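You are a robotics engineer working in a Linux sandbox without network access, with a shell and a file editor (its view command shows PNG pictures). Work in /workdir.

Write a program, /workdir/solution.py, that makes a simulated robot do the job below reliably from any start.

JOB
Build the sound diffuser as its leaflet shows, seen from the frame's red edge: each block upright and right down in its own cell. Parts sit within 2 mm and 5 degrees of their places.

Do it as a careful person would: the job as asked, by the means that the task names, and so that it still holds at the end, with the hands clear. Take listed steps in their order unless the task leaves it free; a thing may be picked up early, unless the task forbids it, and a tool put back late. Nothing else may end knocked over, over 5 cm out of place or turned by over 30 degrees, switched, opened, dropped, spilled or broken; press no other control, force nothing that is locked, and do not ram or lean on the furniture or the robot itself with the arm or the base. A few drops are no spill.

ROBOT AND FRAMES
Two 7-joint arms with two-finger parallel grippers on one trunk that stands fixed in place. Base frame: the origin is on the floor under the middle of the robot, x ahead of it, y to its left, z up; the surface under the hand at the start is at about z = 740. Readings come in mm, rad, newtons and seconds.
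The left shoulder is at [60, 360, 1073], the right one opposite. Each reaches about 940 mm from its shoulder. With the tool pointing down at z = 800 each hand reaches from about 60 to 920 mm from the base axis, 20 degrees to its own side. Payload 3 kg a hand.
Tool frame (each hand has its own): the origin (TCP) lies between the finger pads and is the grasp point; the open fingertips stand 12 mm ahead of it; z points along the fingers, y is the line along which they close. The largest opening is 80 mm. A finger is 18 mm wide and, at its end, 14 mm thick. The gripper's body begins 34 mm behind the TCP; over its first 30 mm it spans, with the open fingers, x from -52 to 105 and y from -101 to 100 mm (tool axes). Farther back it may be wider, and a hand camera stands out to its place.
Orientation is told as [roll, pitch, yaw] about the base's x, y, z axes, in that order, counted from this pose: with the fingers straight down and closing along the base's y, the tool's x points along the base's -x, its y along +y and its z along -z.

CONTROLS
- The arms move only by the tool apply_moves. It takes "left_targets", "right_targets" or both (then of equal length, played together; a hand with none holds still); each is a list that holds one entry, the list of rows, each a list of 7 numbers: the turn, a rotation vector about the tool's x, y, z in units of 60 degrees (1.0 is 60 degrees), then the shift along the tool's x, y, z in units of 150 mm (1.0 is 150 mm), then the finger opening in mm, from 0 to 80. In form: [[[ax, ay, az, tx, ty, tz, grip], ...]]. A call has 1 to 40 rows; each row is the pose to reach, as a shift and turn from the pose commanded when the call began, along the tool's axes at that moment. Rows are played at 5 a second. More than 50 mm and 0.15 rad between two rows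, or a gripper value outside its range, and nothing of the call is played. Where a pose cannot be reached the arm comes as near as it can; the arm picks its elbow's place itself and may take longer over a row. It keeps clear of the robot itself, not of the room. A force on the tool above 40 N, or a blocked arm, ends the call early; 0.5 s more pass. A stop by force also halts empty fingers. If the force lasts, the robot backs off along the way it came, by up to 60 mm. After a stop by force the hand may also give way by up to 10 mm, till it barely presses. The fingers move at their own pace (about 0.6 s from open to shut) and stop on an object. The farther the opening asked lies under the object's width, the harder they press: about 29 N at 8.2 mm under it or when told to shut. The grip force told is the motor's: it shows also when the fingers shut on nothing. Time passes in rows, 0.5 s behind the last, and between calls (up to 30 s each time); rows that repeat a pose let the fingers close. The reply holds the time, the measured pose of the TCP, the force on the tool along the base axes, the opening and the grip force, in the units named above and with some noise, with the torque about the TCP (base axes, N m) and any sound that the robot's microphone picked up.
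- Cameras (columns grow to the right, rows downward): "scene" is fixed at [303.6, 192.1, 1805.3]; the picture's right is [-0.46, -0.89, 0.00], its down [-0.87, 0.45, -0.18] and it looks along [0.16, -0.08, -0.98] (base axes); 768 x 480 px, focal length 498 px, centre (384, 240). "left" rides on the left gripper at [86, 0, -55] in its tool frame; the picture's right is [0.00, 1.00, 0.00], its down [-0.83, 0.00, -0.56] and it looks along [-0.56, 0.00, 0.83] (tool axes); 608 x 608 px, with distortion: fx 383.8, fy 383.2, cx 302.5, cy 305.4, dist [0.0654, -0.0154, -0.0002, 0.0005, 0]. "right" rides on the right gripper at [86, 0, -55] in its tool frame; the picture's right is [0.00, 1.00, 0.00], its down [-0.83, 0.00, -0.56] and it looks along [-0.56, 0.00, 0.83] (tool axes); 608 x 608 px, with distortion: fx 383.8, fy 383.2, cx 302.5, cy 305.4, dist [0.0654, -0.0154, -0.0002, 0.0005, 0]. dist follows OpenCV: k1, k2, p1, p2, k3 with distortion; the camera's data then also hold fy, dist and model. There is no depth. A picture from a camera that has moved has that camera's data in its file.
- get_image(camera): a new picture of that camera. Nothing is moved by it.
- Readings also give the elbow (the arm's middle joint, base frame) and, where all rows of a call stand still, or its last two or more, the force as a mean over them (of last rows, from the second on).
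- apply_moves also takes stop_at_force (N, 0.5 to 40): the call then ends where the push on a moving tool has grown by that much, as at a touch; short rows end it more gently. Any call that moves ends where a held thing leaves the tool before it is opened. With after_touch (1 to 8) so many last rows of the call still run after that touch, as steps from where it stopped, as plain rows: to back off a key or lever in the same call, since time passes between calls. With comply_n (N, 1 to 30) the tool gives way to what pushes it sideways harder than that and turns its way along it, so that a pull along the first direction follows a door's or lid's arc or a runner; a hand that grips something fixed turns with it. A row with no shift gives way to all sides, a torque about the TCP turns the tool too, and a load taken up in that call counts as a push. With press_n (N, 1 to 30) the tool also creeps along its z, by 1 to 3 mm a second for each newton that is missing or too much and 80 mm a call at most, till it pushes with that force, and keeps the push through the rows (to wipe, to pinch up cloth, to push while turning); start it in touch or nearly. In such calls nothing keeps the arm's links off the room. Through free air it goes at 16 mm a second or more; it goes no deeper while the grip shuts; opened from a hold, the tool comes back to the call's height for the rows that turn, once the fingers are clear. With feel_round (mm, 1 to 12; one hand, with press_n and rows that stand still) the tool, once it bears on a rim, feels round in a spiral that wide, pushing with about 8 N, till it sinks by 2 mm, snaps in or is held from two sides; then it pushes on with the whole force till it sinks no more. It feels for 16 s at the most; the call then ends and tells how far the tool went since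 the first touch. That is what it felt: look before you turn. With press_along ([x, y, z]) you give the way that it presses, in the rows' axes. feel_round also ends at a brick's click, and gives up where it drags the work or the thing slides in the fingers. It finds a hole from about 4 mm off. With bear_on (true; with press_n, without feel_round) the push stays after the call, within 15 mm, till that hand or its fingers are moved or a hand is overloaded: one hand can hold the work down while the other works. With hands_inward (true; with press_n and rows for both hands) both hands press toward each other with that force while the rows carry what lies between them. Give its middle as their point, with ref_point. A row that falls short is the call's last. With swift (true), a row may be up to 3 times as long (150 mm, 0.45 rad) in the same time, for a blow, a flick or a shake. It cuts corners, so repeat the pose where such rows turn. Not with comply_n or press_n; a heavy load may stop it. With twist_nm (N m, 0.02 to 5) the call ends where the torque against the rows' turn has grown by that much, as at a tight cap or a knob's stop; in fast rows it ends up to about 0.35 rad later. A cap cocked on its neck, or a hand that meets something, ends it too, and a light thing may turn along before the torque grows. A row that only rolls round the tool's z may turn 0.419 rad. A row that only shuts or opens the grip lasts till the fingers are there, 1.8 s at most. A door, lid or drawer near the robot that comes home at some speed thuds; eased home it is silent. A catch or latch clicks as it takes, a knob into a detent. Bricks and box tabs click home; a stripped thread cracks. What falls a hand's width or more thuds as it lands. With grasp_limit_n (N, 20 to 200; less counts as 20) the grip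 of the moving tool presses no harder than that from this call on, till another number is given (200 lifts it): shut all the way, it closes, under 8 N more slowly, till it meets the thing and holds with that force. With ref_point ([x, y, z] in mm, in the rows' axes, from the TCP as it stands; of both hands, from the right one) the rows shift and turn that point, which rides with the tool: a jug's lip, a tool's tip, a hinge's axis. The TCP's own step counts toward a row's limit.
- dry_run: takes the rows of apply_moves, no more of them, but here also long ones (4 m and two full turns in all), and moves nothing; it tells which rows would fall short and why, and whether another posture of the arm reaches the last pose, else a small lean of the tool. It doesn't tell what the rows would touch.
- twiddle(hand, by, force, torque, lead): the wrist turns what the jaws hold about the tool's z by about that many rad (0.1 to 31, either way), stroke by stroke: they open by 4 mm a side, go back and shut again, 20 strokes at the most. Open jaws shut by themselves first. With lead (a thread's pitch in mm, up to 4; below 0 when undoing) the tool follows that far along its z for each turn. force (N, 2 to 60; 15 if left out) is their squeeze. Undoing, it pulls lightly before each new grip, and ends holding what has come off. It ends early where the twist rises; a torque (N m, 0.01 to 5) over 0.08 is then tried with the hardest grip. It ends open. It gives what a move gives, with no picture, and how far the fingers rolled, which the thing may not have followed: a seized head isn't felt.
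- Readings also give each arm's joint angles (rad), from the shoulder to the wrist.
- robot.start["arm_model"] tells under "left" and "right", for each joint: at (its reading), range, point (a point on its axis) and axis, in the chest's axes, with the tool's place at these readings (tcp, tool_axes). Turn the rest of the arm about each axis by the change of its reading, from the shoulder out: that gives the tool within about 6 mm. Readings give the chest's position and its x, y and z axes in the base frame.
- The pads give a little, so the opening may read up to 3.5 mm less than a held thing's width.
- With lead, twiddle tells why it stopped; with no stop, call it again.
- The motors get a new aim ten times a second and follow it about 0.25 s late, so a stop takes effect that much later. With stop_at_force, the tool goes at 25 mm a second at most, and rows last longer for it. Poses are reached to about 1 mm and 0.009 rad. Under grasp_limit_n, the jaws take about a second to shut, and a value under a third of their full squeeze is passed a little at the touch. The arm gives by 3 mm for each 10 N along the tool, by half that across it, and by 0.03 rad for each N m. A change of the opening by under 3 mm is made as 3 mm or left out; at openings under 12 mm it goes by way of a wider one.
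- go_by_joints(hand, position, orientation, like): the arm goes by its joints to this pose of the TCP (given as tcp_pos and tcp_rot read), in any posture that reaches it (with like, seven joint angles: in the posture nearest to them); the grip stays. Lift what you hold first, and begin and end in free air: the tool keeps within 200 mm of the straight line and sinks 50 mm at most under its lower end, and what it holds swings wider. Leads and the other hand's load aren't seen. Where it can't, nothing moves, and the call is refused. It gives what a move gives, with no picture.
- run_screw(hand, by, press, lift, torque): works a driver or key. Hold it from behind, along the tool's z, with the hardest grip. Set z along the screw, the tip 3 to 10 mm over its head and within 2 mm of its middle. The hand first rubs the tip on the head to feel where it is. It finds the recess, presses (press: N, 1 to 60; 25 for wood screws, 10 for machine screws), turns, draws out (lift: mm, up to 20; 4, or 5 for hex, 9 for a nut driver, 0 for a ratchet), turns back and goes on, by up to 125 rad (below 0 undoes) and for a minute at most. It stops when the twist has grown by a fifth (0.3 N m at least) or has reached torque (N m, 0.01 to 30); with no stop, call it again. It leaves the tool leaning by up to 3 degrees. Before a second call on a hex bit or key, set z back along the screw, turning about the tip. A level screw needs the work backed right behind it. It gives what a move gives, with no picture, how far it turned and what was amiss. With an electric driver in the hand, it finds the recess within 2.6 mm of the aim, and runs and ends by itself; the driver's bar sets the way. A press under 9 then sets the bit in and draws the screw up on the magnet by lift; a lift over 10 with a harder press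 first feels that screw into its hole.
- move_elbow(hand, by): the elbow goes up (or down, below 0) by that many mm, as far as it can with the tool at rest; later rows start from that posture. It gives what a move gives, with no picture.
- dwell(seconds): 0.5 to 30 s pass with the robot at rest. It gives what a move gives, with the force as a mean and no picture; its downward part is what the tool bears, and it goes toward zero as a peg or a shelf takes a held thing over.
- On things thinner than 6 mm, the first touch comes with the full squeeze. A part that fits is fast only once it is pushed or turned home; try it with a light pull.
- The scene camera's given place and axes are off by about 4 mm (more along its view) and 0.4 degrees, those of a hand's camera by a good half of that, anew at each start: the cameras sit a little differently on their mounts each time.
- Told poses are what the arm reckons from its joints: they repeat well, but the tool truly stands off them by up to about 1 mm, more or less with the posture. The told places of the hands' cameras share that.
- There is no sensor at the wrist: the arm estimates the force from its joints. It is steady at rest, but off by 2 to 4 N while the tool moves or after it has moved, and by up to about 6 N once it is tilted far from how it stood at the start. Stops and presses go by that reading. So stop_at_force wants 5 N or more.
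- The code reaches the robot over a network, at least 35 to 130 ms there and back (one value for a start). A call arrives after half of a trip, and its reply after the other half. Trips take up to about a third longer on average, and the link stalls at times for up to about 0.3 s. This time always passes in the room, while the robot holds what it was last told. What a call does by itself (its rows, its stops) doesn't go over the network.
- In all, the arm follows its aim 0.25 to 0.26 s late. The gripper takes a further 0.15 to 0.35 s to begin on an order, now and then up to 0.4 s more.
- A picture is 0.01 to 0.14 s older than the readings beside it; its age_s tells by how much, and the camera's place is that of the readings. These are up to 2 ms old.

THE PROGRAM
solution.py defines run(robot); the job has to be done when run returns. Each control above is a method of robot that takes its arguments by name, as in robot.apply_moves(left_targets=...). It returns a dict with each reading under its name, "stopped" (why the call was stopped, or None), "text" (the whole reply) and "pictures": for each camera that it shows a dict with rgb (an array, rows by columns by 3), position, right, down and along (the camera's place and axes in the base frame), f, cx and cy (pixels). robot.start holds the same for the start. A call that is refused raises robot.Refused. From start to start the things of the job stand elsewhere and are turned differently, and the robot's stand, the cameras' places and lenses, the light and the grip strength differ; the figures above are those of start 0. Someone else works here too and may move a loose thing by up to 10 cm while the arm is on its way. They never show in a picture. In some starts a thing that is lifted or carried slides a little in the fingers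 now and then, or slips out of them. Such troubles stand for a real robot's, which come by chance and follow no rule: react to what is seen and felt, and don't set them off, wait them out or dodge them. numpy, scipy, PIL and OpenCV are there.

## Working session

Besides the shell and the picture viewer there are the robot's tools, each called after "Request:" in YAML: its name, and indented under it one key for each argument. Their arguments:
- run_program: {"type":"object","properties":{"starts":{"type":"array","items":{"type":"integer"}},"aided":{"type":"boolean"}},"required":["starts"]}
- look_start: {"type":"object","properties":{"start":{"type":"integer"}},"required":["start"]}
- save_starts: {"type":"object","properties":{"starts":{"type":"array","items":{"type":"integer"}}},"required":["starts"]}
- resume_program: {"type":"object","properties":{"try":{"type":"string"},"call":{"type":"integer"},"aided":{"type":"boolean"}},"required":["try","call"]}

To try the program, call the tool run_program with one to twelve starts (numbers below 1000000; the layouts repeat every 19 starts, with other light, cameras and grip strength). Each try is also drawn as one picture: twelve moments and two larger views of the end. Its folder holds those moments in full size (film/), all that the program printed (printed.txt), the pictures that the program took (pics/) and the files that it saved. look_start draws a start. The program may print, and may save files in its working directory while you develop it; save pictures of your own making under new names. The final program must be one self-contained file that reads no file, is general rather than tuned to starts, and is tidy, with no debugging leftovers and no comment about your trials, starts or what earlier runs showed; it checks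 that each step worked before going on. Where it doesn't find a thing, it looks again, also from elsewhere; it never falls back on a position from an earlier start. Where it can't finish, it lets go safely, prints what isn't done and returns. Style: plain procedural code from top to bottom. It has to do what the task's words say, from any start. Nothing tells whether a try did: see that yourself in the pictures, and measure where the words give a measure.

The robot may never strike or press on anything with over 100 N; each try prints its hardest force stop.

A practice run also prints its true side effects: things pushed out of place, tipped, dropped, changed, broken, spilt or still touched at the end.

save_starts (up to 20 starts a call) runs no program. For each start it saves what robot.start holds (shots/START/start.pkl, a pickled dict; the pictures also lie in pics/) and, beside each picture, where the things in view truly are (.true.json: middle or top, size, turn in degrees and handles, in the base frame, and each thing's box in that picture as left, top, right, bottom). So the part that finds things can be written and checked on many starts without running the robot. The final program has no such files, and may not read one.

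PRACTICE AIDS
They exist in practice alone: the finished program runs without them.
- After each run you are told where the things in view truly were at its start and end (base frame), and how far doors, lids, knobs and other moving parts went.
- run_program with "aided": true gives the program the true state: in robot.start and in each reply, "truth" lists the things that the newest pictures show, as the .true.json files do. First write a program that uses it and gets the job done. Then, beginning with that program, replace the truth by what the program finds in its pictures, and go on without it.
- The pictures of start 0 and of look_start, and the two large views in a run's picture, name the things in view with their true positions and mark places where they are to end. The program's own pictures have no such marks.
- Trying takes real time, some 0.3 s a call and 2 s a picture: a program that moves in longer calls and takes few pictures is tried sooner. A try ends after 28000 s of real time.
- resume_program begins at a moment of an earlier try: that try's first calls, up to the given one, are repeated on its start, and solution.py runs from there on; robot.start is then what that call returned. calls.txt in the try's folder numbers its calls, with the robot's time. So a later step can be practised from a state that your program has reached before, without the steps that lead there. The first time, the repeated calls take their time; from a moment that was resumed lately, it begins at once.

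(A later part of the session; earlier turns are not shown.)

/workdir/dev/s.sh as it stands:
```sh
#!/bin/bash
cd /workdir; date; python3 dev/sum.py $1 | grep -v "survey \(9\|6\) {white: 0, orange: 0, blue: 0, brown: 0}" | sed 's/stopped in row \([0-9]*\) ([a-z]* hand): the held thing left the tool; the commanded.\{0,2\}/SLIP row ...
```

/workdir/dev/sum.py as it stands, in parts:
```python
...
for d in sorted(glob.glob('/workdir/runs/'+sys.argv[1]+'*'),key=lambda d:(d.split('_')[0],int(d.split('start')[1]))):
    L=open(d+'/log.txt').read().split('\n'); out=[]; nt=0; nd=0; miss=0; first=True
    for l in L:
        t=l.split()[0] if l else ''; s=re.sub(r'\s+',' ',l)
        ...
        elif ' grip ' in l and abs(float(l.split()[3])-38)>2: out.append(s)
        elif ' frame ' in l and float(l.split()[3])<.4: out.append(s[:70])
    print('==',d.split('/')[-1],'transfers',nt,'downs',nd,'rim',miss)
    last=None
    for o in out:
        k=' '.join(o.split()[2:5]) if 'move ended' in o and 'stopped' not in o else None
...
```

```bash
cd /workdir && cat src/e_scene.py
```

```text
# ---------------------------------------------------------------- getting to know the table

def calibrate_hand(job, hand, frame):
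    """Looks at the frame from close by and calibrates the hand's camera on it. Gives the frame's pose, or None."""
    side = HANDS[hand]
    views = [look_at(job, hand, apply(frame, [0, side * y, 0]), away, pitch, -side * yaw)
             for y, away, pitch, yaw in ((20, 250, 20, 0), (40, 230, 5, 50), (20, 250, 8, -25), (30, 240, -8, 10))]
    frame, mount, share = calibrate(views, frame, job["mount"][hand])
    log(job, "calibrated", hand, frame[:3, 3], Rotation.from_matrix(frame[:3, :3]).as_rotvec(degrees=True), share)  #DBG
    if share < 0.6:
        return None
    job["mount"][hand] = mount
    job["cast"][hand] = job["cast"][hand] + colour_cast([{**view, "camera": view["tool"] @ mount} for view in views], frame)
    return frame


def find_frame(job):
    """Looks for the frame from one place after another and measures it with each hand. Tells whether that worked."""
    for hand, x, y in (("right", 560, -110), ("left", 560, 110), ("right", 680, -200), ("right", 450, -150),
                       ("right", 560, -350), ("left", 600, 330), ("right", 600, -30)):
        rough = spot_frame(look_at(job, hand, np.array([x, y, TABLE_Z + 30]), 380, 12, 0))
        frames = [None] if rough is None else [calibrate_hand(job, each, rough) for each in HANDS]
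        if all(frame is not None for frame in frames):
            job["frame"] = pose((frames[0][:3, 3] + frames[1][:3, 3]) / 2, turn("z", heading(frames[0][:3, 0] + frames[1][:3, 0])))
            for each, frame in zip(HANDS, frames):
                job["correction"][each] = job["frame"] @ np.linalg.inv(frame)
                job["aim"][each] = job["correction"][each] @ job["aim"][each]
            return True
    return False


def read_leaflet(job):
    """Reads the plan till two views from different places agree. Notes the plan and where the leaflet stands."""
    readings = []
    for pitch, y in itertools.product((0, 10, -8), (-110, -30, -190, 50, 130, 220)):
        hand = "left" if apply(job["frame"], [0, y, 0])[1] > 30 else "right"
        reading = plan_in_view(look_at(job, hand, apply(job["frame"], [130, y, 10]), 290, pitch, 0))
        log(job, "leaflet", hand, y, pitch, reading and "".join(reading[0][cell][:2] for cell in CELLS))  #DBG
        if reading is None:
            continue
        for earlier in readings:
            if earlier[0] == reading[0] and np.linalg.norm(earlier[1] - reading[1]) > 55:
                job["plan"] = reading[0]
                job["fixtures"].append(leaflet_box(earlier, reading))
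                return True
        readings.append(reading)
    return False


def measure_mat(job, views):
    """The mat's front edge and its two sides in the frame's axes: how far its colour runs on from the frame."""
    grid = plane_grid((-400, -500), (-FRAME_HALF[0] - 10, 501), -FRAME_HEIGHT, 4.0)
    points = apply(job["frame"], grid)
    logs = np.array([np.where(hidden(view, points, [])[..., None], np.nan, sample(view["log"], project(view, points))) for view in views])
    hues = logs - logs.mean(-1, keepdims=True)
    middle = grid.shape[1] // 2
    mat_hue = np.nanmedian(hues[:, -12:, middle - 25:middle + 25].reshape(-1, 3), 0)
    is_mat = (np.linalg.norm(hues - mat_hue, axis=-1) < 0.15).any(0)
    depth = np.cumprod(is_mat[::-1, middle - 30:middle + 30].mean(1) > 0.4).sum()
    across = is_mat[-max(depth, 1):].mean(0) > 0.3
    right, left = np.cumprod(across[middle::-1]).sum(), np.cumprod(across[middle:]).sum()
    return grid[-1, 0, 0] + 2 - 4 * depth, 2.0 - 4 * right, 4 * left - 2.0


def note_fixtures(job, views):
    """Notes the table, the mat and the frame as boxes, and keeps the hands off what lies beside the mat."""
    frame = job["frame"]
    front, right, left = job["mat"] = measure_mat(job, views)
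    table, mat = -FRAME_HEIGHT - MAT_THICKNESS, -FRAME_HEIGHT
    job["ground"] = [box_between(frame, (-900, -900, table - 100), (900, 900, table)),
                     box_between(frame, (front, right, table), (FRAME_HALF[0] + 30, left, mat)),
                     box_between(frame, (*-FRAME_HALF, mat), (*FRAME_HALF, 0))]
    job["fixtures"] += [box_between(frame, (front - 10, edge + side * 30, table), (300, side * 900, table + 50))
                        for edge, side in ((right, -1), (left, 1))]
    log(job, "mat", job["mat"])  #DBG


def cell_pose(frame, cell, colour):
    return frame @ pose(cell_middle(cell) + (HEIGHT[colour] / 2 - CELL_DEPTH) * UP)


def cell_of(job, block):
    """The cell in which the block stands upright and right down, or None."""
    for cell in CELLS:
        if distance(block["pose"], cell_pose(job["frame"], cell, block["colour"])) < 4 and lean(block["pose"]) < 4:
            return cell
    return None


def is_built_in(job, block):
    return job["plan"].get(cell_of(job, block)) == block["colour"]


def open_cells(job):
    built = [cell_of(job, block) for block in job["blocks"] if is_built_in(job, block)]
    return [cell for cell in CELLS if cell not in built]


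def other_boxes(job, block):
    return [box_of(other) for other in job["blocks"] if other is not block]


def hiding_boxes(job, block):
    """What may hide a part of the block: the other blocks and the frame."""
    return other_boxes(job, block) + job["ground"][2:]


def missing(job, colour):
    return list(job["plan"].values()).count(colour) - sum(block["colour"] == colour for block in job["blocks"])


def forget(job, block):
    job["blocks"] = [other for other in job["blocks"] if other is not block]


def settled(job, matrix, colour):
    """The pose with a face flat on the table, the mat or the frame, or None if the block doesn't rest that way."""
    axis = np.abs(matrix[2, :3]).argmax()
    up = matrix[:3, axis] * np.sign(matrix[2, axis])
    levels = job["frame"][2, 3] - np.array([0, CELL_DEPTH, FRAME_HEIGHT, FRAME_HEIGHT + MAT_THICKNESS])
    offsets = levels + half_size(colour)[axis] - matrix[2, 3]
    offset = offsets[np.abs(offsets).argmin()]
    if up[2] < np.cos(np.radians(4)) or abs(offset) > 3:
        return None
    return pose(matrix[:3, 3] + offset * UP, Rotation.from_rotvec(np.cross(up, UP)).as_matrix() @ matrix[:3, :3])


def refit(job, block, views, reaches=(6, 4, 2.5, 2)):
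    """The block as the views have it, with its "share" of fitting edges, less what it lacks of its colour.

    A block that rests flat is kept flat.
    """
    colour, others = block["colour"], hiding_boxes(job, block)
    start, spread = settled(job, block["pose"], colour), [4, 4, 4, 0.15, 0.15, 0.15]
    if start is None:
        start = block["pose"]
    else:
        vertical = np.abs(start[2, :3]) > 0.7
        spread = np.r_[np.where(vertical, 0.05, 5), np.where(vertical, 0.2, 0.001)]
    matrix, share = fit_box(views, start, half_size(colour), others, spread, reaches)
    seen = {"colour": colour, "pose": matrix}
    return {**seen, "share": share - max(0.6 - (colour_share(views, seen, others) or 0), 0)}


def is_near_cube(block):
    return abs(HEIGHT[block["colour"]] - SIDE) < 5


def rolled(block, axis):
    """The block in the same place, but with what was that axis of it as its own z."""
    return {**block, "pose": block["pose"] @ pose(rotation=np.roll(np.eye(3), 2 - axis, 1))}


def look_closely(job, target, pitch, yaws):
    """A view of the target with the hand, the distance and the yaw that are easiest and clear of the fixtures."""
    def awkwardness(choice):
        hand, *aspect = choice
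        tool = outlook(job, hand, *aspect)
        is_clear = clearance(hand_and_load(tool, OPEN, []), job["fixtures"]) > 20
        return not is_clear, min(strain(job, hand, tool), 100) + 2 * (hand != job["hand"]) + aspect[1] / 20

    return look_at(job, *min(itertools.product(HANDS, [target], (220, 300, 380), [pitch], yaws), key=awkwardness))


def look_from_above(job, block):
    """Looks straight down on a block to confirm it, and to see which way up a near cube is. Tells whether it is there."""
    view = look_closely(job, block["pose"][:3, 3], PLUMB, (0, -50, 50, -100, 100))
    seen = refit(job, block, [view])
    if is_near_cube(block):
        seen = refit(job, rolled(seen, short_axis(view, *box_of(seen), hiding_boxes(job, block))), [view])
    log(job, "  above", show(seen), seen["pose"][:3, 3] - block["pose"][:3, 3])  #DBG
    is_there = seen["share"] + block["share"] > 1.2
    if is_there and is_near_cube(block):
        block["pose"] = seen["pose"]
    return is_there


def is_possible(job, block):
    """Whether the block rests on something without being inside it.

    It may dip into the frame if it leans or is in a cell, and it may have pushed other blocks aside a little.
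    """
    *floors, frame = job["ground"]
    to_floors, to_frame, to_blocks = (clearance([box_of(block)], boxes) for boxes in (floors, [frame], other_boxes(job, block)))
    in_cell = any(distance(block["pose"], cell_pose(job["frame"], cell, block["colour"])) < 4 for cell in CELLS)
    may_dip = in_cell or settled(job, block["pose"], block["colour"]) is None
    return to_floors > -3 and to_blocks > -6 and to_frame > -3 - CELL_DEPTH * may_dip and min(to_floors, to_frame, to_blocks) < 4


def fitted_freely(job, views, colour, guesses):
    """Blocks of this colour, fitted in any stance from each of the guessed poses."""
    half, others = half_size(colour), hiding_boxes(job, None)
    poses = [fit_box(views, guess, half, others, [5, 5, 5, 0.2, 0.2, 0.2], (8, 6, 4, 2.5))[0] for guess in guesses]
    return sorted((refit(job, {"colour": colour, "pose": matrix}, views, (3, 2)) for matrix in poses), key=lambda block: -block["share"])


def standing_blocks(job, views, hull, corner, colour):
    """Fitted guesses for blocks of this colour that stand upright on the table, the mat or the frame."""
    stances, blocks = [turn("z", yaw) for yaw in np.arange(0, 90, 7.5)], []
    for floor in job["ground"]:
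        guesses = hull_guesses(hull, colour, stances, highest(floor) + HEIGHT[colour] / 2 - corner[2, 3])
        for guess in itertools.islice(guesses, missing(job, colour) + 3):
            matrix, _ = fit_box(views, corner @ guess, half_size(colour), hiding_boxes(job, None), [5, 5, 0.5, 0.01, 0.01, 0.2], (8, 6, 4, 2.5))
            blocks.append(refit(job, {"colour": colour, "pose": matrix}, views, (3, 2)))
    return blocks


def fallen_blocks(job, views, hull, corner, colour):
    """Fitted guesses for blocks of this colour in any stance, or in an open cell."""
    others = hiding_boxes(job, None)
    stances = [turn("zyz", [spin, tilt, yaw]) for tilt in range(0, 91, 15) for spin in (0, 30, 60)
               for yaw in np.linspace(0, 360, int(24 * np.sin(np.radians(tilt))) + 1, endpoint=False)]
    rough = ({"colour": colour, "pose": corner @ guess} for guess in hull_guesses(hull, colour, stances, None))
    borne = (block for block in rough if clearance([box_of(block)], job["ground"] + others) < 12)
    guesses = [guess for block in itertools.islice(borne, missing(job, colour) + 3) for guess in snap_to_edges(views, block, others)]
    blocks = fitted_freely(job, views, colour, guesses + [cell_pose(job["frame"], cell, colour) for cell in open_cells(job)])
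    return blocks + [refit(job, rolled(block, axis), views) for block in blocks[:5] if is_near_cube(block) for axis in (0, 1)]


def is_same_place(first, second):
    """Whether two poses agree, whichever axis is which."""
    return distance(first, second) < 5 and np.abs(first[:3, :3].T @ second[:3, :3]).max(0).min() > 0.985


def add_missing_blocks(job, views):
    """Searches the views for the missing blocks: the likely stances and places first, and the clear finds first."""
    front, right, left = job["mat"]
    on_mat, on_table = ((front - 8, right - 8), (FRAME_HALF[0] + 70, left + 8)), ((-330, -460), (260, 460))
    refuted = []
    for search, (low, high), least_share in ((standing_blocks, on_table, SURE), (fallen_blocks, on_mat, SURE),
                                             (standing_blocks, on_table, 0.6), (fallen_blocks, on_table, 0.55)):
        colours = [colour for colour in HEIGHT if missing(job, colour) > 0]
        if not colours:
            break
        corner = job["frame"] @ pose([*low, -30])
        hull = colour_hull(views, corner, [*np.subtract(high, low), 210], job["blocks"])
        found = [block for colour in colours for block in search(job, views, hull, corner, colour)]
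        for block in sorted(found, key=lambda block: (is_near_cube(block), -block["share"])):
            if (block["share"] < least_share or missing(job, block["colour"]) <= 0 or not is_possible(job, block)
                    or any(is_same_place(block["pose"], place) for place in refuted)):
                continue
            if (block["share"] >= SURE and not is_near_cube(block)) or look_from_above(job, block):
                job["blocks"].append({**block, "moves": 0})
                log(job, "  found", show(block), search is fallen_blocks)  #DBG
            else:
                refuted.append(block["pose"])


def check_seat(job, block, views):
    """Forgets a built-in block whose cell doesn't show its colour, and corrects one that is clearly seen to stand askew."""
    others = hiding_boxes(job, block)
    share = colour_share(views, block, others)
    if share is None:
        return
    seated = refit(job, block, views)
    if not open_cells(job): log(job, "  seated", block["colour"], share, seated["share"])  #DBG
    if share < 0.4:
        log(job, "  seated block gone", show(block), share)  #DBG
        forget(job, block)
    elif seated["share"] < 0.6:
        without = {**job, "blocks": [other for other in job["blocks"] if other is not block]}
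        askew = fitted_freely(without, views, block["colour"], snap_to_edges(views, block, others))[0]
        log(job, "  askew?", show(seated), show(askew))  #DBG
        if askew["share"] > 0.8 and not is_near_cube(block):
            log(job, "  seated block gone askew", show(askew))  #DBG
            block.update(askew, moves=0)


def update_blocks(job, views):
    """Drops the blocks that are no longer where they were, and adds those that the views show anew.

    A block in its cell may only be covered by one that isn't found yet, so those in the cells are checked last.
    """
    for block in [block for block in job["blocks"] if not is_built_in(job, block)]:
        block.update(refit(job, block, views))
        if block["share"] < 0.6:
            forget(job, block)
    add_missing_blocks(job, views)
    if len(job["blocks"]) == len(CELLS):
        for block in [block for block in job["blocks"] if is_built_in(job, block)]:
            check_seat(job, block, views)
        add_missing_blocks(job, views)


def survey(job):
    """Looks over the table from both sides, and from other places while a block is missing.

    Close looks come first: at where a block was lost, or down into the frame once it is full.
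    """
    views = []
    if "lost at" in job:
        target = np.r_[job.pop("lost at")[:2], job["frame"][2, 3]]
        views = [look_closely(job, target, pitch, yaws) for pitch, yaws in ((0, (50, 75)), (PLUMB, (0, -50, 50)), (0, (-50, -75)))]
    elif not open_cells(job):
        views = [look_closely(job, apply(job["frame"], [0, y, 60]), PLUMB, (0,)) for y in (-85, 0, 85)]
    for outlooks in (((-120, 90, 400, 18, 0), (-150, 220, 400, 23, 0), (-20, 290, 400, 12, 0)),
                     ((-200, 60, 300, 25, 30), (-180, 280, 300, 5, -30), (20, 200, 300, 25, 20), (10, 40, 280, 25, 0)),
                     ((-110, 170, 280, 25, -20), (-240, 320, 330, 20, 20), (60, 320, 330, 25, -20), (70, 90, 330, 10, 30))):
        for hand in sorted(HANDS, key=lambda hand: hand != job["hand"]):
            side = HANDS[hand]
            views += [look_at(job, hand, apply(job["frame"], [x, side * y, -FRAME_HEIGHT]), away, pitch, -side * yaw)
                      for x, y, away, pitch, yaw in outlooks]
        if not job["ground"]:
            note_fixtures(job, views)
        keep_state(job, "survey", len(views))  #DBG
        update_blocks(job, views)
        log(job, "survey", len(views), {colour: missing(job, colour) for colour in HEIGHT})  #DBG
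        if len(job["blocks"]) == len(CELLS):
            break
```

```bash
cd /workdir && cat src/f_plan.py src/g_act.py src/h_run.py
```

```text
# ---------------------------------------------------------------- choosing what to move, and how

def has_fallen(job, block):
    """Whether the block lies, leans, or stands on or in the frame where it doesn't belong."""
    is_raised = lowest(box_of(block)) > job["frame"][2, 3] - FRAME_HEIGHT + 4
    return not is_built_in(job, block) and (lean(block["pose"]) > 4 or is_raised)


def grasps_for(job, block):
    """Poses of the tool in the block's own axes, and what speaks against each. A fallen block may be taken anywhere."""
    top = HEIGHT[block["colour"]] / 2
    holds = [(tilt, 0, top - depth) for tilt in (0, -8, 8, -15, 15, -30, 30) for depth in (11, 7, 2)]
    sides = [turn("xz", [end, side]) for end in (0, 180) for side in range(0, 360, 90)]
    if has_fallen(job, block):
        holds += itertools.product(range(-105, 106, 15), (-19, -14, -7, 0, 7, 14, 19), {top - 4, top - 11, max(top - 33, 0), 0})
        sides = Rotation.create_group("O").as_matrix() if is_near_cube(block) else sides
    tools = np.array([pose([x, 0, z], turn("y", tilt) @ TOOL_DOWN) for tilt, x, z in holds])
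    pads = tools[:, :3, 3] + 2 * tools[:, :3, 2]
    insets = np.minimum(SIDE / 2 - np.abs(pads[:, 0]), top - np.abs(pads[:, 2]))
    costs = np.maximum(13 - insets, 0) ** 2 / 10 + 6 * np.maximum(4 - insets, 0)
    return np.concatenate([pose(rotation=side) @ tools[insets > 1] for side in sides]), np.tile(costs[insets > 1], len(sides))


def strain(job, hand, tools):
    """How awkward each pose of the tool is for the arm; infinite where it is out of the question."""
    side = HANDS[hand]
    stretches = np.array([stretch(job, hand, pose(height * UP) @ tools) for height in (0, 70, 140)])
    longest, shortest = stretches.max(0), stretches.min(0)
    yaw, tilt = yaw_of(tools), np.degrees(np.arccos(np.clip(-tools[..., 2, 2], -1, 1)))
    twist = side * (heading(tools[..., :3, 3] - job["shoulder"][hand]) - yaw)
    cost = np.abs(yaw) / 50 + tilt / 6 + np.maximum(longest - 640, 0) / 10 + np.maximum(230 - shortest, 0) / 5
    for failed in job["failed"]:
        cost = cost + 15 * (distance(tools, failed) < 12) * (np.abs(tools - failed)[..., :3, :3].max((-1, -2)) < 0.15)
    possible = ((tilt < 65) & (np.abs(tools[..., 2, 1]) < 0.6) & (twist > -105) & (twist < 150) & (np.abs(yaw) < 150)
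                & (longest < FULL_STRETCH) & (shortest > 205) & (side * tools[..., 1, 3] > -360))
    return np.where(possible, cost, np.inf)


def swept(boxes, direction):
    """The boxes, again and again on their way up in that direction."""
    return [(shifted(box, height * direction), half) for height in (0, 15, 35, 70, 120) for box, half in boxes]


def blockers(job, block, place, grasp, margin=2.0):
    """The ids of the blocks that keep the hand from getting down to the block at that place and up again with it.

    None if something else is in the way.
    """
    tool, box = place @ grasp, (place, half_size(block["colour"]))
    hand = hand_and_load(tool, AJAR, [])
    fixtures = [fixture for fixture in job["fixtures"] if clearance([box], [fixture]) > -15]
    if clearance(hand, [box] + job["ground"]) < margin or clearance(swept(body_boxes(tool), way_up(tool)), fixtures) < margin:
        return None
    boxes = other_boxes(job, None)
    allowed = -2.0 + np.minimum(gaps_to([box], boxes), 0) * (place is block["pose"])
    in_the_way = (gaps_to(swept(hand, way_up(tool)), boxes) < margin) | (gaps_to(swept([box], UP), boxes) < allowed)
    return frozenset(id(other) for other in itertools.compress(job["blocks"], in_the_way) if other is not block)


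def can_follow(job, hand, way):
    """Asks the robot whether the arm can follow these poses from where it is."""
    make_room_for(job, hand)
    rows = [row_for(np.linalg.inv(job["aim"][hand]) @ tool, job["grip"][hand]) for tool in way]
    reply = job["robot"].dry_run(**{hand + "_targets": [rows]})
    if "short" in reply["text"]: log(job, "dry run", hand, way[3][:3, 3], way[-1][:3, 3], reply["text"][:200])  #DBG
    return "fall short" not in reply["text"]


def is_in_reach(job, hand, block, grasp, goal):
    """Whether the arm can go to the block and on with it to the goal."""
    take, leave = block["pose"] @ grasp, goal @ grasp
    return can_follow(job, hand, route(job, job["aim"][hand], take, []) + [take] + route(job, take, leave, []) + [leave])


def transfers_for(job, wishes):
    """The ways to bring a block to one of its goals, easiest first, from wishes of (block, goals, their costs).

    Each is given as (hand, block, grasp, goal), with the blocks that bar it; a barred way only if no fewer bar an easier one.
    """
    corners = np.concatenate([apply(box, body_points(half, 0)) for box, half in hand_and_load(np.eye(4), AJAR, [])])
    options = []
    for (block, goals, goal_costs), hand in itertools.product(wishes, HANDS):
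        grasps, grasp_costs = grasps_for(job, block)
        taking = grasp_costs + strain(job, hand, block["pose"] @ grasps) + (hand != job["hand"])
        for k in np.flatnonzero(np.isfinite(taking)):
            tools = goals @ grasps[k]
            is_above_mat = (tools[:, 2, :3] @ corners.T).min(1) + tools[:, 2, 3] > job["frame"][2, 3] - FRAME_HEIGHT + 2
            costs = np.where(is_above_mat, taking[k] + goal_costs + strain(job, hand, tools), np.inf)
            options += [(costs[n], hand, block, k, grasps[k], goals[n]) for n in np.flatnonzero(np.isfinite(costs))]
    at_start, groups = {}, []
    for _, hand, block, k, grasp, goal in sorted(options, key=lambda option: option[0]):
        if (id(block), k) not in at_start:
            at_start[id(block), k] = blockers(job, block, block["pose"], grasp)
        first = at_start[id(block), k]
        if first is None or any(group <= first for group in groups):
            continue
        second = blockers(job, block, goal, grasp)
        if second is not None and not any(group <= first | second for group in groups):
            groups += [first | second] if first | second else []
            yield (hand, block, grasp, goal), first | second


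def best_transfer(job, wishes):
    """The easiest transfer that nothing bars and that the arm can follow, or None."""
    free = (transfer for transfer, group in transfers_for(job, wishes) if not group)
    return next((transfer for transfer in itertools.islice(free, 60) if is_in_reach(job, *transfer)), None)


def into_cells(job, colour):
    """Wishes for the loose blocks of a colour. Blocks and cells pair up from right to left, which suits the arms."""
    blocks = sorted((block for block in job["blocks"] if block["colour"] == colour and not is_built_in(job, block)),
                    key=lambda block: block["pose"][1, 3])
    seats = sorted((cell_pose(job["frame"], cell, colour) for cell in open_cells(job) if job["plan"][cell] == colour),
                   key=lambda seat: seat[1, 3])
    turns = [pose(rotation=turn("xz", [end, side])) for end in (0, 180) for side in range(0, 360, 90)]
    goals, ranks = np.array([seat @ each for seat in seats for each in turns]), np.repeat(range(len(seats)), len(turns))
    return [(block, goals, 4.0 * np.abs(ranks - rank)) for rank, block in enumerate(blocks)]


def onto_mat(job, block, may_lie=False, keep_clear=()):
    """The wish to have a block upright on a roomy spot of the mat that both hands reach; with may_lie, or else lying.

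    With boxes to keep clear, it is set aside: out of them, and toward the mat's sides.
    """
    front, right, left = job["mat"]
    half = half_size(block["colour"])
    own = plane_grid((front + 35, right + 35), (30, left - 30), -FRAME_HEIGHT, 30.0).reshape(-1, 3)
    spots = apply(job["frame"], own)
    taken = [box[:3, 3] for box, _ in other_boxes(job, block)] + [apply(job["frame"], cell_middle(cell)) for cell in CELLS]
    room = np.linalg.norm((spots[:, None] - taken)[..., :2], axis=-1).min(1)
    if keep_clear:
        is_clear = gaps_to(keep_clear, [(pose(spot + half[2] * UP, job["frame"][:3, :3]), half) for spot in spots]) > 8
        costs = np.where(is_clear, np.maximum(100 - room, 0) / 3 + np.maximum(240 - np.abs(own[:, 1]), 0) / 20, np.inf)
    else:
        tools = np.array([pose(spot + 100 * UP, TOOL_DOWN) for spot in spots])
        costs = (np.maximum(200 - room, 0) + np.maximum(np.max([stretch(job, hand, tools) for hand in HANDS], 0) - 560, 0)) / 8
    costs[room < 65] = np.inf
    stances = [stance for stance in job["frame"][:3, :3] @ Rotation.create_group("O").as_matrix() if may_lie or abs(stance[2, 2]) > 0.5]
    goals = [(pose(spots[k] + (np.abs(stance[2]) @ half) * UP, stance), 5 + costs[k] + (abs(stance[2, 2]) < 0.5) * (40 + 5 * abs(stance[0, 2])))
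             for k in np.argsort(costs)[:20] for stance in stances]
    return (block, *(np.array(column) for column in zip(*goals)))


def spare_place(job, hand, block, hold):
    """A pose on the mat in which the block can be set down as it is held, or None."""
    _, goals, costs = onto_mat(job, block, True)
    grasp = np.linalg.inv(hold)
    costs = costs + strain(job, hand, goals @ grasp)
    for goal in goals[np.argsort(costs)[:np.isfinite(costs).sum()]]:
        if blockers(job, block, goal, grasp) == frozenset() and can_follow(job, hand, route(job, job["aim"][hand], goal @ grasp, []) + [goal @ grasp]):
            return goal
    return None


def first_wishes(job, wishes, stay, keep_clear=(), depth=3):
    """The wishes, if nothing bars one of them; else the wish for the first move that clears the way; else None.

    stay holds the ids of the blocks that aren't to be set aside.
    """
    barred = []
    for transfer, group in transfers_for(job, wishes):
        if not group:
            return wishes
        if depth and not group & stay:
            barred.append((transfer, [block for block in job["blocks"] if id(block) in group]))
    barred.sort(key=lambda each: sum(1 + is_built_in(job, block) for block in each[1]))
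    for (_, block, grasp, goal), group in barred[:2 * depth]:
        load = [(np.linalg.inv(grasp), half_size(block["colour"]))]
        space = [*keep_clear, *(box for tool in (block["pose"] @ grasp, goal @ grasp) for box in swept(hand_and_load(tool, AJAR, load), way_up(tool)))]
        after, steps = job, []
        for other in sorted(group, key=lambda other: -highest(box_of(other))):
            wish = onto_mat(after, other, has_fallen(job, other), space)
            steps.append(first_wishes(after, [wish], stay | {id(block)}, space, depth - 1))
            after = {**after, "blocks": [each for each in after["blocks"] if each is not other]}
            if steps[-1] is None:
                break
        else:
            return steps[0]
    return None


def transfer_toward(job, wishes, stay):
    """A transfer that fulfils one of the wishes, or the first one that it takes to clear the way for that; or None."""
    return best_transfer(job, first_wishes(job, wishes, stay) or [])


def next_transfer(job, colour):
    """The next move toward setting in a block of this colour, or None.

    What has just fallen comes first, and only for that a block may come out of its cell again.
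    """
    wishes = into_cells(job, colour)
    loose = [block for block, _, _ in wishes]
    direct = [wish for wish in wishes if lean(wish[0]["pose"]) <= 4]
    worn = {id(block) for block in job["blocks"] if block["moves"] > 5}
    for block in job["blocks"]:
        if has_fallen(job, block) and not block["moves"]:
            transfer = transfer_toward(job, [onto_mat(job, block, True)] + [wish for wish in direct if wish[0] is block], worn)
            if transfer:
                return transfer
    stay = worn | {id(block) for block in job["blocks"] if is_built_in(job, block)}
    fallen = [block for block in loose if has_fallen(job, block) and id(block) not in worn]
    movable = [block for block in loose if block["moves"] < 1 + 2 * has_fallen(job, block)]
    return (best_transfer(job, direct)
            or transfer_toward(job, direct + [onto_mat(job, block) for block in fallen], stay)
            or transfer_toward(job, [onto_mat(job, block, True) for block in movable], stay))


# ---------------------------------------------------------------- taking and setting down

def is_holding(job, hand):
    return abs(job["reading"][hand + "_grip_width"] - SIDE) < 4


def feel_to(job, hand, goals, step=20.0):
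    """Moves slowly and stops at a touch. Tells whether the tool arrived without one."""
    return move(job, hand, goals, step, stop_at_force=TOUCH)


def let_go(job, hand):
    """Opens the fingers, unless they have shut on nothing, and rises clear of everything."""
    if job["reading"][hand + "_grip_width"] > 5:
        set_grip(job, hand, AJAR)
    job["held"] = None
    move(job, hand, [raised(job["aim"][hand], [], free_level(job))])
    lift_elbow(job, hand)


def look_again(job, hand, block):
    """Measures a block anew from where the hand is. Tells whether it is still there, as far as can be seen."""
    view = take_view(job, hand)
    if colour_share([view], block, hiding_boxes(job, block)) is None:
        log(job, "  hidden")  #DBG
        return True
    seen = refit(job, block, [view], (10, 6, 4, 2.5, 2))
    log(job, "  look", show(seen), seen["pose"][:3, 3] - block["pose"][:3, 3])  #DBG
    if seen["share"] < 0.45:
        keep_state(job, "look", block)  #DBG
        forget(job, block)
        return False
    block.update(seen)
    return True


def take(job, hand, block, grasp):
    """Goes down to the block and grips it, looking before each step. Gives its pose in the tool's axes, or None."""
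    planned = block["pose"]
    job["grip"][hand] = AJAR
    if not travel(job, hand, planned @ grasp, []):
        job["failed"].append(planned @ grasp)
        return None
    for attempt in range(5):
        if not look_again(job, hand, block) or distance(block["pose"], planned) > 8 or angle_between(block["pose"], planned) > 12:
            return None
        tool, wanted = tool_pose(job, hand), block["pose"] @ grasp
        if attempt and distance(tool, wanted) < 0.7 + 0.8 * attempt and angle_between(tool, wanted) < 2:
            set_grip(job, hand, SHUT)
            log(job, "  grip", job["reading"][hand + "_grip_width"], job["reading"][hand + "_grip_force"], (np.linalg.inv(tool) @ wanted)[:3, 3])  #DBG
            if is_holding(job, hand):
                return pose((np.linalg.inv(tool) @ wanted)[:3, 3] * [1, 0, 1]) @ np.linalg.inv(grasp)
            break
        if not feel_to(job, hand, [wanted @ np.linalg.inv(tool) @ job["aim"][hand]]):
            job["failed"].append(wanted)
            break
    forget(job, block)
    return None


def measure_hold(job, hand, block, hold):
    """The block's pose in the tool's axes, and the view that shows it.

    The block is taken to have slid or swung in the fingers only where that fits the picture clearly better.
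    """
    view, half, others = take_view(job, hand), half_size(block["colour"]), hiding_boxes(job, block)
    across, lengthwise = np.abs(hold[1, :3]) > 0.7, np.arange(3) == np.abs(hold[2, :3]).argmax()
    matrix, share = fit_box([view], view["tool"] @ hold, half, others, np.r_[np.where(lengthwise, 0.05, 1), np.where(across, 0.01, 0.005)])
    first = share  #DBG
    for swing, sink in itertools.product((0, -6, 6, -14, 14, -25, 25, -40, 40, -55, 55), (0, 5, 10, 15)):
        guess = shifted(view["tool"] @ pose(rotation=turn("y", swing)) @ hold, -sink * UP)
        other, other_share = fit_box([view], guess, half, others, np.r_[np.where(across, 0.5, 5), np.where(across, 0.1, 0.01)], (10, 6, 4, 2.5, 2))
        if other_share - 0.12 > max(share, 0.3):
            matrix, share = other, other_share - 0.12
        if share > 0.65:
            break
    seen = np.linalg.inv(view["tool"]) @ matrix
    log(job, "  hold", first, "SLID" if share != first else "", other_share, swing, sink, seen[:3, 3] - hold[:3, 3], Rotation.from_matrix(seen[:3, :3] @ hold[:3, :3].T).as_rotvec(degrees=True))  #DBG
    return seen, view


def line_up(job, hand, block, hold, goal):
    """Brings the block's foot to where it is in the goal pose, making up for what the arm lags behind.

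    Each correction ends going down, as the way into the cell does, so that the lag stays the same.
    """
    foot = [0, 0, -np.sign(goal[2, 2]) * HEIGHT[block["colour"]] / 2]
    aim = goal @ np.linalg.inv(hold)
    for _ in range(4):
        if not feel_to(job, hand, [shifted(aim, 5 * UP), aim], 3.0):
            break
        error = (apply(goal, foot) - apply(tool_pose(job, hand) @ hold, foot)) * [1, 1, 0]
        log(job, "    line up", error)  #DBG
        if np.abs(error).max() < 0.45:
            break
        aim = shifted(aim, 0.8 * error)


def lower(job, hand, hold, goal):
    """Lowers the held block till it bears. Tells how far above the goal it is then."""
    for _ in range(2):
        feel_to(job, hand, [shifted(job["aim"][hand], (goal[2, 3] - 9 - (job["aim"][hand] @ hold)[2, 3]) * UP)], 2.5)
        above = (tool_pose(job, hand) @ hold)[2, 3] - goal[2, 3]
        log(job, "  down", (tool_pose(job, hand) @ hold)[:3, 3] - goal[:3, 3], job["reading"][hand + "_ft_force"])  #DBG
        if not 2 < above < CELL_DEPTH - 3:
            break
    return above


def set_down(job, hand, block, hold, goal):
    """Carries the held block to the goal and lowers it till it rests there. Tells whether it does, and the hold.

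    A block that lands on the cell's rim is lifted and tried again a little to the side.
    """
    half = half_size(block["colour"])
    in_cell = cell_of(job, {**block, "pose": goal}) is not None
    if not travel(job, hand, goal @ np.linalg.inv(hold), [(hold, half)]) or not is_holding(job, hand):
        return False, hold
    hold, view = measure_hold(job, hand, block, hold)
    if blockers(job, block, goal, np.linalg.inv(hold), -2.0) != frozenset() or not travel(job, hand, goal @ np.linalg.inv(hold), [(hold, half)]):
        return False, hold
    rim, target = CELL_DEPTH * in_cell, goal
    for offset in SEARCH_OFFSETS if in_cell else SEARCH_OFFSETS[:2]:
        feel_to(job, hand, [shifted(target, (rim + 7) * UP) @ np.linalg.inv(hold)])
        if not is_holding(job, hand):
            break
        hold, view = measure_hold(job, hand, block, hold)
        if in_cell:
            frame, share = fit_frame(view, job["frame"], other_boxes(job, block) + [(view["tool"] @ hold, half)])
            target = frame @ np.linalg.inv(job["frame"]) @ goal if share > 0.3 else goal
            log(job, "  frame", round(share, 2), target[:3, 3] - goal[:3, 3], offset)  #DBG
            line_up(job, hand, block, hold, shifted(target, [*offset, rim + 2]))
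        if not is_holding(job, hand):
            break
        above = lower(job, hand, hold, target)
        if above <= 2:
            return is_holding(job, hand), hold
        move(job, hand, [shifted(job["aim"][hand], 7 * UP)])
        if above > rim + 5 and offset != (0, 0):
            break
    return False, hold


def put_down_here(job, hand):
    """Lowers a block that is still held till it bears, and lets go."""
    if job["held"] is not None and is_holding(job, hand):
        feel_to(job, hand, [shifted(job["aim"][hand], -300 * UP)])
    job["lost at"] = tool_pose(job, hand)[:3, 3]
    let_go(job, hand)


def transfer_block(job, hand, block, grasp, goal):
    """Moves one block to its goal and checks that it stands there. One that can't be set down there goes onto the mat."""
    job["hand"] = hand
    hold = take(job, hand, block, grasp)
    if hold is None:
        let_go(job, hand)
        return
    job["held"], origin = block, block["pose"]
    for _ in range(4):
        is_down, hold = set_down(job, hand, block, hold, goal)
        if is_down or not is_holding(job, hand):
            break
        job["failed"].append(goal @ np.linalg.inv(hold))
        spare = spare_place(job, hand, block, hold)
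        goal = origin if spare is None else spare
        log(job, "  FALLBACK", spare is not None, goal[:3, 3], lean(goal))  #DBG
    if not is_down:
        put_down_here(job, hand)
        forget(job, block)
        return
    let_go(job, hand)
    block.update(pose=goal, moves=block["moves"] + 1)
    if look_again(job, hand, block) and is_near_cube(block) and lean(origin) > 4:
        look_from_above(job, block)


# ---------------------------------------------------------------- the job

def build(job):
    """Does the leaflet's steps in their order. Gives the reason why it couldn't go on, or None."""
    if not find_frame(job):
        return "the frame wasn't found"
    if not read_leaflet(job):
        return "the leaflet's plan couldn't be read"
    survey(job)
    just_surveyed = True
    for _ in range(4 * len(CELLS)):
        wanted = {job["plan"][cell] for cell in open_cells(job)}
        colour = next((colour for colour in HEIGHT if colour in wanted), None)
        transfer = colour and next_transfer(job, colour)
        known = len(job["blocks"])
        if transfer:
            log(job, "TRANSFER", transfer[0], show(transfer[1]), "grasp", transfer[2][:3, 3], "yaw", round(yaw_of(transfer[1]["pose"] @ transfer[2])), "tilt", round(lean(transfer[2])), "to", cell_of(job, {**transfer[1], "pose": transfer[3]}) or (transfer[3][:3, 3], round(lean(transfer[3]))), round(yaw_of(transfer[3] @ transfer[2])))  #DBG
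            transfer_block(job, *transfer)
        elif just_surveyed:
            return colour and f"no {colour} block was found that a hand can take and set in"
        just_surveyed = not transfer or len(job["blocks"]) < known
        if just_surveyed:
            survey(job)
    return "too many moves failed"


def run(robot):
    job = {"robot": robot, "reading": robot.start, "hand": "left", "held": None, "plan": {},
           "blocks": [], "ground": [], "fixtures": [], "failed": []}
    job["shoulder"] = {hand: np.add(robot.start["chest position"], robot.start["arm_model"][hand]["point"][0]) for hand in HANDS}
    job["correction"] = {hand: np.eye(4) for hand in HANDS}
    job["aim"] = {hand: tool_pose(job, hand) for hand in HANDS}
    job["grip"] = {hand: OPEN for hand in HANDS}
    job["mount"] = {hand: np.linalg.inv(job["aim"][hand]) @ camera_pose(robot.start["pictures"][hand]) for hand in HANDS}
    job["cast"] = {hand: np.zeros(3) for hand in HANDS}
    try:
        trouble = build(job)
    except robot.Refused as refusal:
        trouble = f"the robot refused a call ({refusal})"
        put_down_here(job, job["hand"])
    for hand in HANDS:
        park(job, hand)
    if trouble:
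        print(f"Not finished: {trouble}. Cells still to fill, as (row from the red edge, column from the right):", open_cells(job))
    else:
        print("The diffuser is built.")
```

```bash
cd /workdir && python3 - <<'E'
import pickle,glob
f=sorted(glob.glob('shots/*/start.pkl'))[0]
s=pickle.load(open(f,'rb'))
import numpy as np
np.set_printoptions(precision=3,suppress=True)
for k,v in s['arm_model']['left'].items(): print(k, np.array(v))
print(s['left_elbow'], s['left_tcp_pos'])
E
awk '$1>1085 && $1<1200' runs/027_start6/log.txt | cut -c1-190 | head -60; cat dev/debug.py dev/exp5.py
```

```text
at [-0.205 -0.139  0.006  2.373  0.002  0.906 -0.198]
range [[-2.862  2.862]
 [-1.728  1.728]
 [-2.862  2.862]
 [ 0.105  3.037]
 [-2.862  2.862]
 [-0.576  3.124]
 [-3.648  2.077]]
point [[ 60.  360.    0. ]
 [ 60.  360.    0. ]
 [ 17.2 351.1 313. ]
 [ 97.3 367.2 324.4]
 [443.7 437.1 152.9]
 [443.7 437.1 152.9]
 [530.1 454.5  46. ]]
axis [[ 0.     0.    -1.   ]
 [-0.203  0.979  0.   ]
 [ 0.136  0.028 -0.99 ]
 [-0.197  0.98   0.001]
 [-0.772 -0.156  0.616]
 [-0.198  0.98  -0.001]
 [-0.001  0.     1.   ]]
slides [False False False False False False False]
tcp [530.2 454.5 -54. ]
tool_axes [[-1.    -0.001 -0.001]
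 [-0.001  1.    -0.   ]
 [ 0.001 -0.    -1.   ]]
[96.9, 367.0, 1396.9] [530.2, 454.7, 1018.9]
1099.1 p205   look brown [481.9 -67.4 823. ] yaw 90 lean 12 sh 0.95  [-0.7 -0.1  1.8]
1102.3 p206   look brown [481.9 -67.5 823.3] yaw 89 lean 12 sh 0.88  [-0.  -0.1  0.3]
1104.2 p206   grip 37.8 31.7 [ 0.9 -0.4 -0.4]
1108.4 p207   hold 0.89  0.99 0 0 [-0.8  0.4  0. ] [-0.2 -0.3 -0. ]
1111.7 p208   hold 0.9  0.97 0 0 [ 0.1 -0.   0. ] [ 0.1  0.2 -0. ]
1113.6 p208 move ended right stopped in row 5 (right hand): the force on the tool changed by as much as  [-0.1  0.3  9. ] 0.13
1113.6 p208   down [-0.2  0.1 -0. ] [0.1, -0.3, 1.2]
1116.0 p209   look brown [321.8  76.5 810.6] yaw 0 lean 0 sh 0.86  [ 0.8 -0.3 -0. ]
1121.1 p209 TRANSFER left brown [517.4  -1.7 769.6] yaw 77 lean 90 sh 0.67  grasp [-14.   0. -27.] yaw -13 tilt 60 to (array([501.1, 106.7, 810.6]), 0) -90
1125.3 p210   look brown [515.1  -1.5 769.6] yaw 77 lean 90 sh 0.87  [-2.3  0.2  0. ]
1132.2 p210 move ended left stopped in row 7 (left hand): the arm was blocked (forearm on something out [ 3.9 -0.5 25.6] 0.89
1145.7 p213   elbow left [-146.0, 561.9, 1226.8] [-140.9, 480.1, 1300.8] None [ 0.3 -0.2 -0.7]
1152.0 p216   found brown [517.1  -2.2 769.6] yaw 77 lean 90 sh 0.82  True
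1152.0 p216   askew? blue [ 471.5 -284.9  805.6] yaw 4 lean 0 sh 0.38  blue [ 471.8 -275.2  805.6] yaw 89 lean 0 sh 0.79 
1152.0 p216   askew? orange [ 514.  -281.5  791.6] yaw 89 lean 0 sh 0.29  orange [ 514.2 -275.2  791.6] yaw 89 lean 0 sh 0.68 
1152.0 p216   askew? orange [ 558.5 -196.8  791.6] yaw 83 lean 0 sh 0.38  orange [ 559.5 -193.   790.3] yaw 1 lean 12 sh 0.53 
1152.0 p216   askew? blue [ 514.  -198.2  805.6] yaw 3 lean 0 sh 0.37  blue [ 515.5 -190.7  805.6] yaw 89 lean 0 sh 0.74 
1152.0 p216   askew? blue [557.2 -76.9 805.6] yaw 1 lean 0 sh 0.26  blue [557.9 -74.4 806.4] yaw 90 lean 30 sh 0.89 
1152.0 p216   seated block gone askew blue [557.9 -74.4 806.4] yaw 90 lean 30 sh 0.89 
1152.0 p216   askew? blue [ 471.6 -159.5  805.6] yaw 89 lean 0 sh 0.40  blue [ 472.5 -147.8  805.6] yaw 89 lean 0 sh 0.75 
1152.0 p216   askew? orange [ 472.3 -112.5  791.6] yaw 89 lean 0 sh 0.44  orange [ 472.6 -105.   791.6] yaw 90 lean 0 sh 0.77 
1152.0 p216   askew? orange [516.7 -75.7 791.6] yaw 89 lean 0 sh 0.36  orange [516.5 -72.  794.3] yaw 0 lean 23 sh 0.91 
1152.0 p216   seated block gone askew orange [516.5 -72.  794.3] yaw 0 lean 23 sh 0.91 
1152.0 p216   askew? white [ 471.2 -205.6  777.6] yaw 84 lean 0 sh 0.50  white [ 474.1 -188.2  779.1] yaw 3 lean 11 sh 0.91 
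1152.0 p216   askew? white [ 514.6 -156.3  777.6] yaw 89 lean 0 sh 0.42  white [ 514.  -147.8  777.2] yaw 88 lean 6 sh 0.75 
1152.0 p216   askew? white [ 557.1 -112.1  777.6] yaw 90 lean 0 sh 0.55  white [ 558.3 -106.4  774.8] yaw 90 lean 1 sh 0.67 
1152.0 p216   askew? orange [ 471.7 -237.2  791.6] yaw 2 lean 0 sh 0.54  orange [ 472.9 -232.9  789.7] yaw 89 lean 2 sh 0.85 
1152.0 p216   seated block gone askew orange [ 472.9 -232.9  789.7] yaw 89 lean 2 sh 0.85 
1152.0 p216   askew? blue [ 556.3 -239.2  805.6] yaw 3 lean 0 sh 0.33  blue [ 556.8 -233.4  805.6] yaw 90 lean 0 sh 0.90 
1152.0 p216   seated block gone askew blue [ 556.8 -233.4  805.6] yaw 90 lean 0 sh 0.90 
1152.0 p216   UNKNOWN white diffuser block [516.0, -148.0, 777.0] 0
1152.0 p216   UNKNOWN white diffuser block [472.0, -190.0, 777.0] 0
1152.0 p216   UNKNOWN white diffuser block [557.0, -107.0, 777.0] 180
1152.0 p216   UNKNOWN white diffuser block [556.0, -275.0, 777.0] 0
1152.0 p216   UNKNOWN orange diffuser block [473.0, -105.0, 791.0] 0
1152.0 p216   UNKNOWN orange diffuser block [515.0, -274.0, 791.0] 0
1152.0 p216   UNKNOWN orange diffuser block [557.0, -191.0, 791.0] 0
1152.0 p216   UNKNOWN blue diffuser block [473.0, -148.0, 805.0] 0
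1152.0 p216   UNKNOWN blue diffuser block [515.0, -190.0, 805.0] 0
1152.0 p216   UNKNOWN blue diffuser block [472.0, -274.0, 805.0] 0
1152.0 p216 survey 6 {'white': 0, 'orange': 0, 'blue': 0, 'brown': 0}
1174.4 p216 TRANSFER left blue [557.9 -74.4 806.4] yaw 90 lean 30 sh 0.89  grasp [ 0.  7. 35.] yaw -90 tilt 15 to (array([ 320.8, -223.2,  796.6]), 0) 0
1179.5 p217   look blue [558.6 -74.3 809.4] yaw 90 lean 30 sh 0.90  [0.7 0.1 3. ]
1183.0 p218   look blue [558.3 -74.2 808.9] yaw 0 lean 29 sh 0.84  [-0.3  0.1 -0.5]
1184.9 p218   grip 37.8 32.2 [ 0.4 -0.3  0.3]
1190.1 p219   hold 0.91  0.95 0 0 [-1.5 -0.3  0.4] [-0.1  0.4  0. ]
1193.8 p220   hold 0.96  1.0 0 0 [ 0.1  0.  -0. ] [-0.  0.  0.]
1195.9 p220 move ended left stopped in row 6 (left hand): the force on the tool changed by as much as w [-0.3 -0.6  8.5] 0.23
1195.9 p220   down [-0.5 -0.6 -0.5] [0.8, 0.0, 0.0]
1199.9 p220   elbow left [218.1, 198.0, 1308.9] [163.0, 178.1, 1324.0] None [-0.3  0.7  0. ]
1199.9 p221   look blue [ 319.8 -222.8  796.6] yaw 90 lean 0 sh 0.94  [-0.9  0.4 -0. ]
1199.9 p221 TRANSFER left orange [516.5 -72.  794.3] yaw 0 lean 23 sh 0.91  grasp [ 0.  0. 21.] yaw -90 tilt 15 to (array([501.1, 106.7, 782.6]), 0) 0


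import pickle, time
np.set_printoptions(precision=1, suppress=True, linewidth=200)
def log(job, *words):
    with open("log.txt", "a") as f:
        print(f'{job["reading"]["time"]:6.1f} p{job.get("count",0):<3}', *[round(float(w), 2) if isinstance(w, float) else w for w in words], file=f)
def show(b):
    return f'{b["colour"]} {b["pose"][:3,3]} yaw {heading(b["pose"][:3,int(abs(b["pose"][2,0])>.7)])%90:.0f} lean {lean(b["pose"]):.0f} sh {b.get("share",0):.2f} {b.get("fits") if len(b.get("fits",[]))>1 else ""}'
def keep_picture(job, hand, picture):
    job["count"] = job.get("count", 0) + 1
    small = {k: v for k, v in picture.items() if k != "rgb"}
    with open("views.pkl", "ab") as f:
        pickle.dump((job["count"], hand, small, tool_pose(job, hand), job["mount"][hand], job["reading"][hand + "_grip_width"], job["cast"][hand],
                     {k: v for k, v in job.items() if k not in ("robot", "reading")}), f)
def keep_state(job, tag, *more):
    with open("states.pkl", "ab") as f:
        pickle.dump((tag, job.get("count", 0), {k: v for k, v in job.items() if k not in ("robot", "reading")}, more), f)

_travel, _survey = travel, survey
def travel(job, hand, goal, load):
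    rng = job.setdefault("rng", np.random.default_rng(int(abs(job["shoulder"]["left"][0] * 1e4 + job["cast"]["left"][0] * 1e6)) % 100000))
    if load and distance(job["aim"][hand], goal) > 120 and not job["held"]["moves"] and not has_fallen(job, job["held"]) and job.get("drops", 0) < 7 and rng.random() < 0.35:
        job["drops"] = job.get("drops", 0) + 1
        make_room_for(job, hand)
        steps = steps_through(job["aim"][hand], route(job, job["aim"][hand], goal, load), 20.0)
        k = max(len(steps) - 2 - int(rng.integers(0, 8)), 4) if rng.random() < 0.8 else int(rng.integers(4, max(len(steps), 5)))
        part = steps[:k + 1]
        if len(part) <= 40:
            rows = [row_for(np.linalg.inv(job["aim"][hand]) @ g, SHUT if n < len(part) - 3 else 46) for n, g in enumerate(part)]
            job["reading"] = job["robot"].apply_moves(**{hand + "_targets": [rows]})
            job["aim"][hand], job["grip"][hand] = tool_pose(job, hand), 46
            log(job, "DROP", job["held"]["colour"], apply(np.linalg.inv(job["frame"]), job["aim"][hand][:3, 3]))
            return False
    return _travel(job, hand, goal, load)
_update = update_blocks
def update_blocks(job, views):
    _update(job, views)
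    truth = job["robot"].get_image(camera="scene").get("truth") or []
    truth = truth["things"] if isinstance(truth, dict) else truth
    keep_state(job, "truth", truth)
    for t in truth:
        if "block" in t["name"] and min([np.linalg.norm(b["pose"][:3, 3] - t["centre"]) for b in job["blocks"]] + [99]) > 4:
            log(job, "  UNKNOWN", t["name"], t["centre"], t.get("tilt"))
```

```bash
cd /workdir && ls runs/027_start6 runs/027_start6/film | head -40; grep -n -E "\b11(2[0-9]|3[0-5])\.[0-9]" runs/027_start6/calls.txt | cut -c1-260 | head
```

```text
runs/027_start6:
calls.txt
film
film.png
log.txt
pics
printed.txt
solution.py
states.pkl
views.pkl

runs/027_start6/film:
00_0s.png
01_110s.png
02_224s.png
03_499s.png
04_854s.png
05_1309s.png
06_1788s.png
07_2438s.png
08_2996s.png
09_3528s.png
10_4117s.png
11_5008s.png
652:652 1121.1 s apply_moves
653:653 1121.2 s dry_run
654:654 1125.3 s apply_moves
655:655 1125.4 s get_image
656:656 1132.2 s apply_moves
657:657 1133.0 s apply_moves
658:658 1134.3 s apply_moves
```

```bash
cd /workdir && cat > solution.py <<'E'
import numpy as np
from scipy.spatial.transform import Rotation
def run(robot):
    s=robot.start
    print(s["text"][:900] if "text" in s else s.keys())
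    r=robot.get_image(camera="scene")
    print(s["left_joint angles"], s["left_elbow"], s["left_tcp_pos"], s["left_tcp_rot"])
E
python3 - <<'E'
import re
p='/workdir/dev/sum.py'
s=open(p).read()
s=s.replace("elif ' frame ' in l and float(l.split()[3])<.4: out.append(s[:70])","elif ' frame ' in l and l.split()[2]=='frame' and float(l.split()[3])<.4: weak+=1\n        elif 'FRAME' in l: out.append(s[:110])")
s=s.replace("first=True\n","first=True; weak=0\n",1).replace("'rim',miss)","'rim',miss,'weak frame fits',weak)")
s=s.replace("for o in out:","for o in out[:int(sys.argv[2]) if len(sys.argv)>2 else 25]:")
open(p,'w').write(s)
E
sed -i 's/sum.py \$1 /sum.py $1 $2 /' dev/s.sh; dev/s.sh 027_start8 8
```

```text
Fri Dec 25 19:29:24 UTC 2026
27_start8 transfers 34 downs 28 rim 1 weak frame fits 0
 166.5 p36 T right orange [ 510.6 -328.1 782.9] yaw 4 lean 0 g [ 0. 0. 30.] yaw 4 tilt 0 to (([420.8, 156.9, 782.9]), 0) 0
 182.4 p38 DROP orange [-189.2 249.3 126.9]
 212.2 p47 found orange [413.3 142.9 769.9] yaw 81 lean 90 sh 0.91 True
 212.2 p47 T left orange [413.3 142.9 769.9] yaw 81 lean 90 g [-14. 0. 0.] yaw -99 tilt 90 to (([ 420.9, -113.1, 769.9]), 90) -90
 272.0 p54 DROP white [ 24.6 -113.6 121.6]
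```

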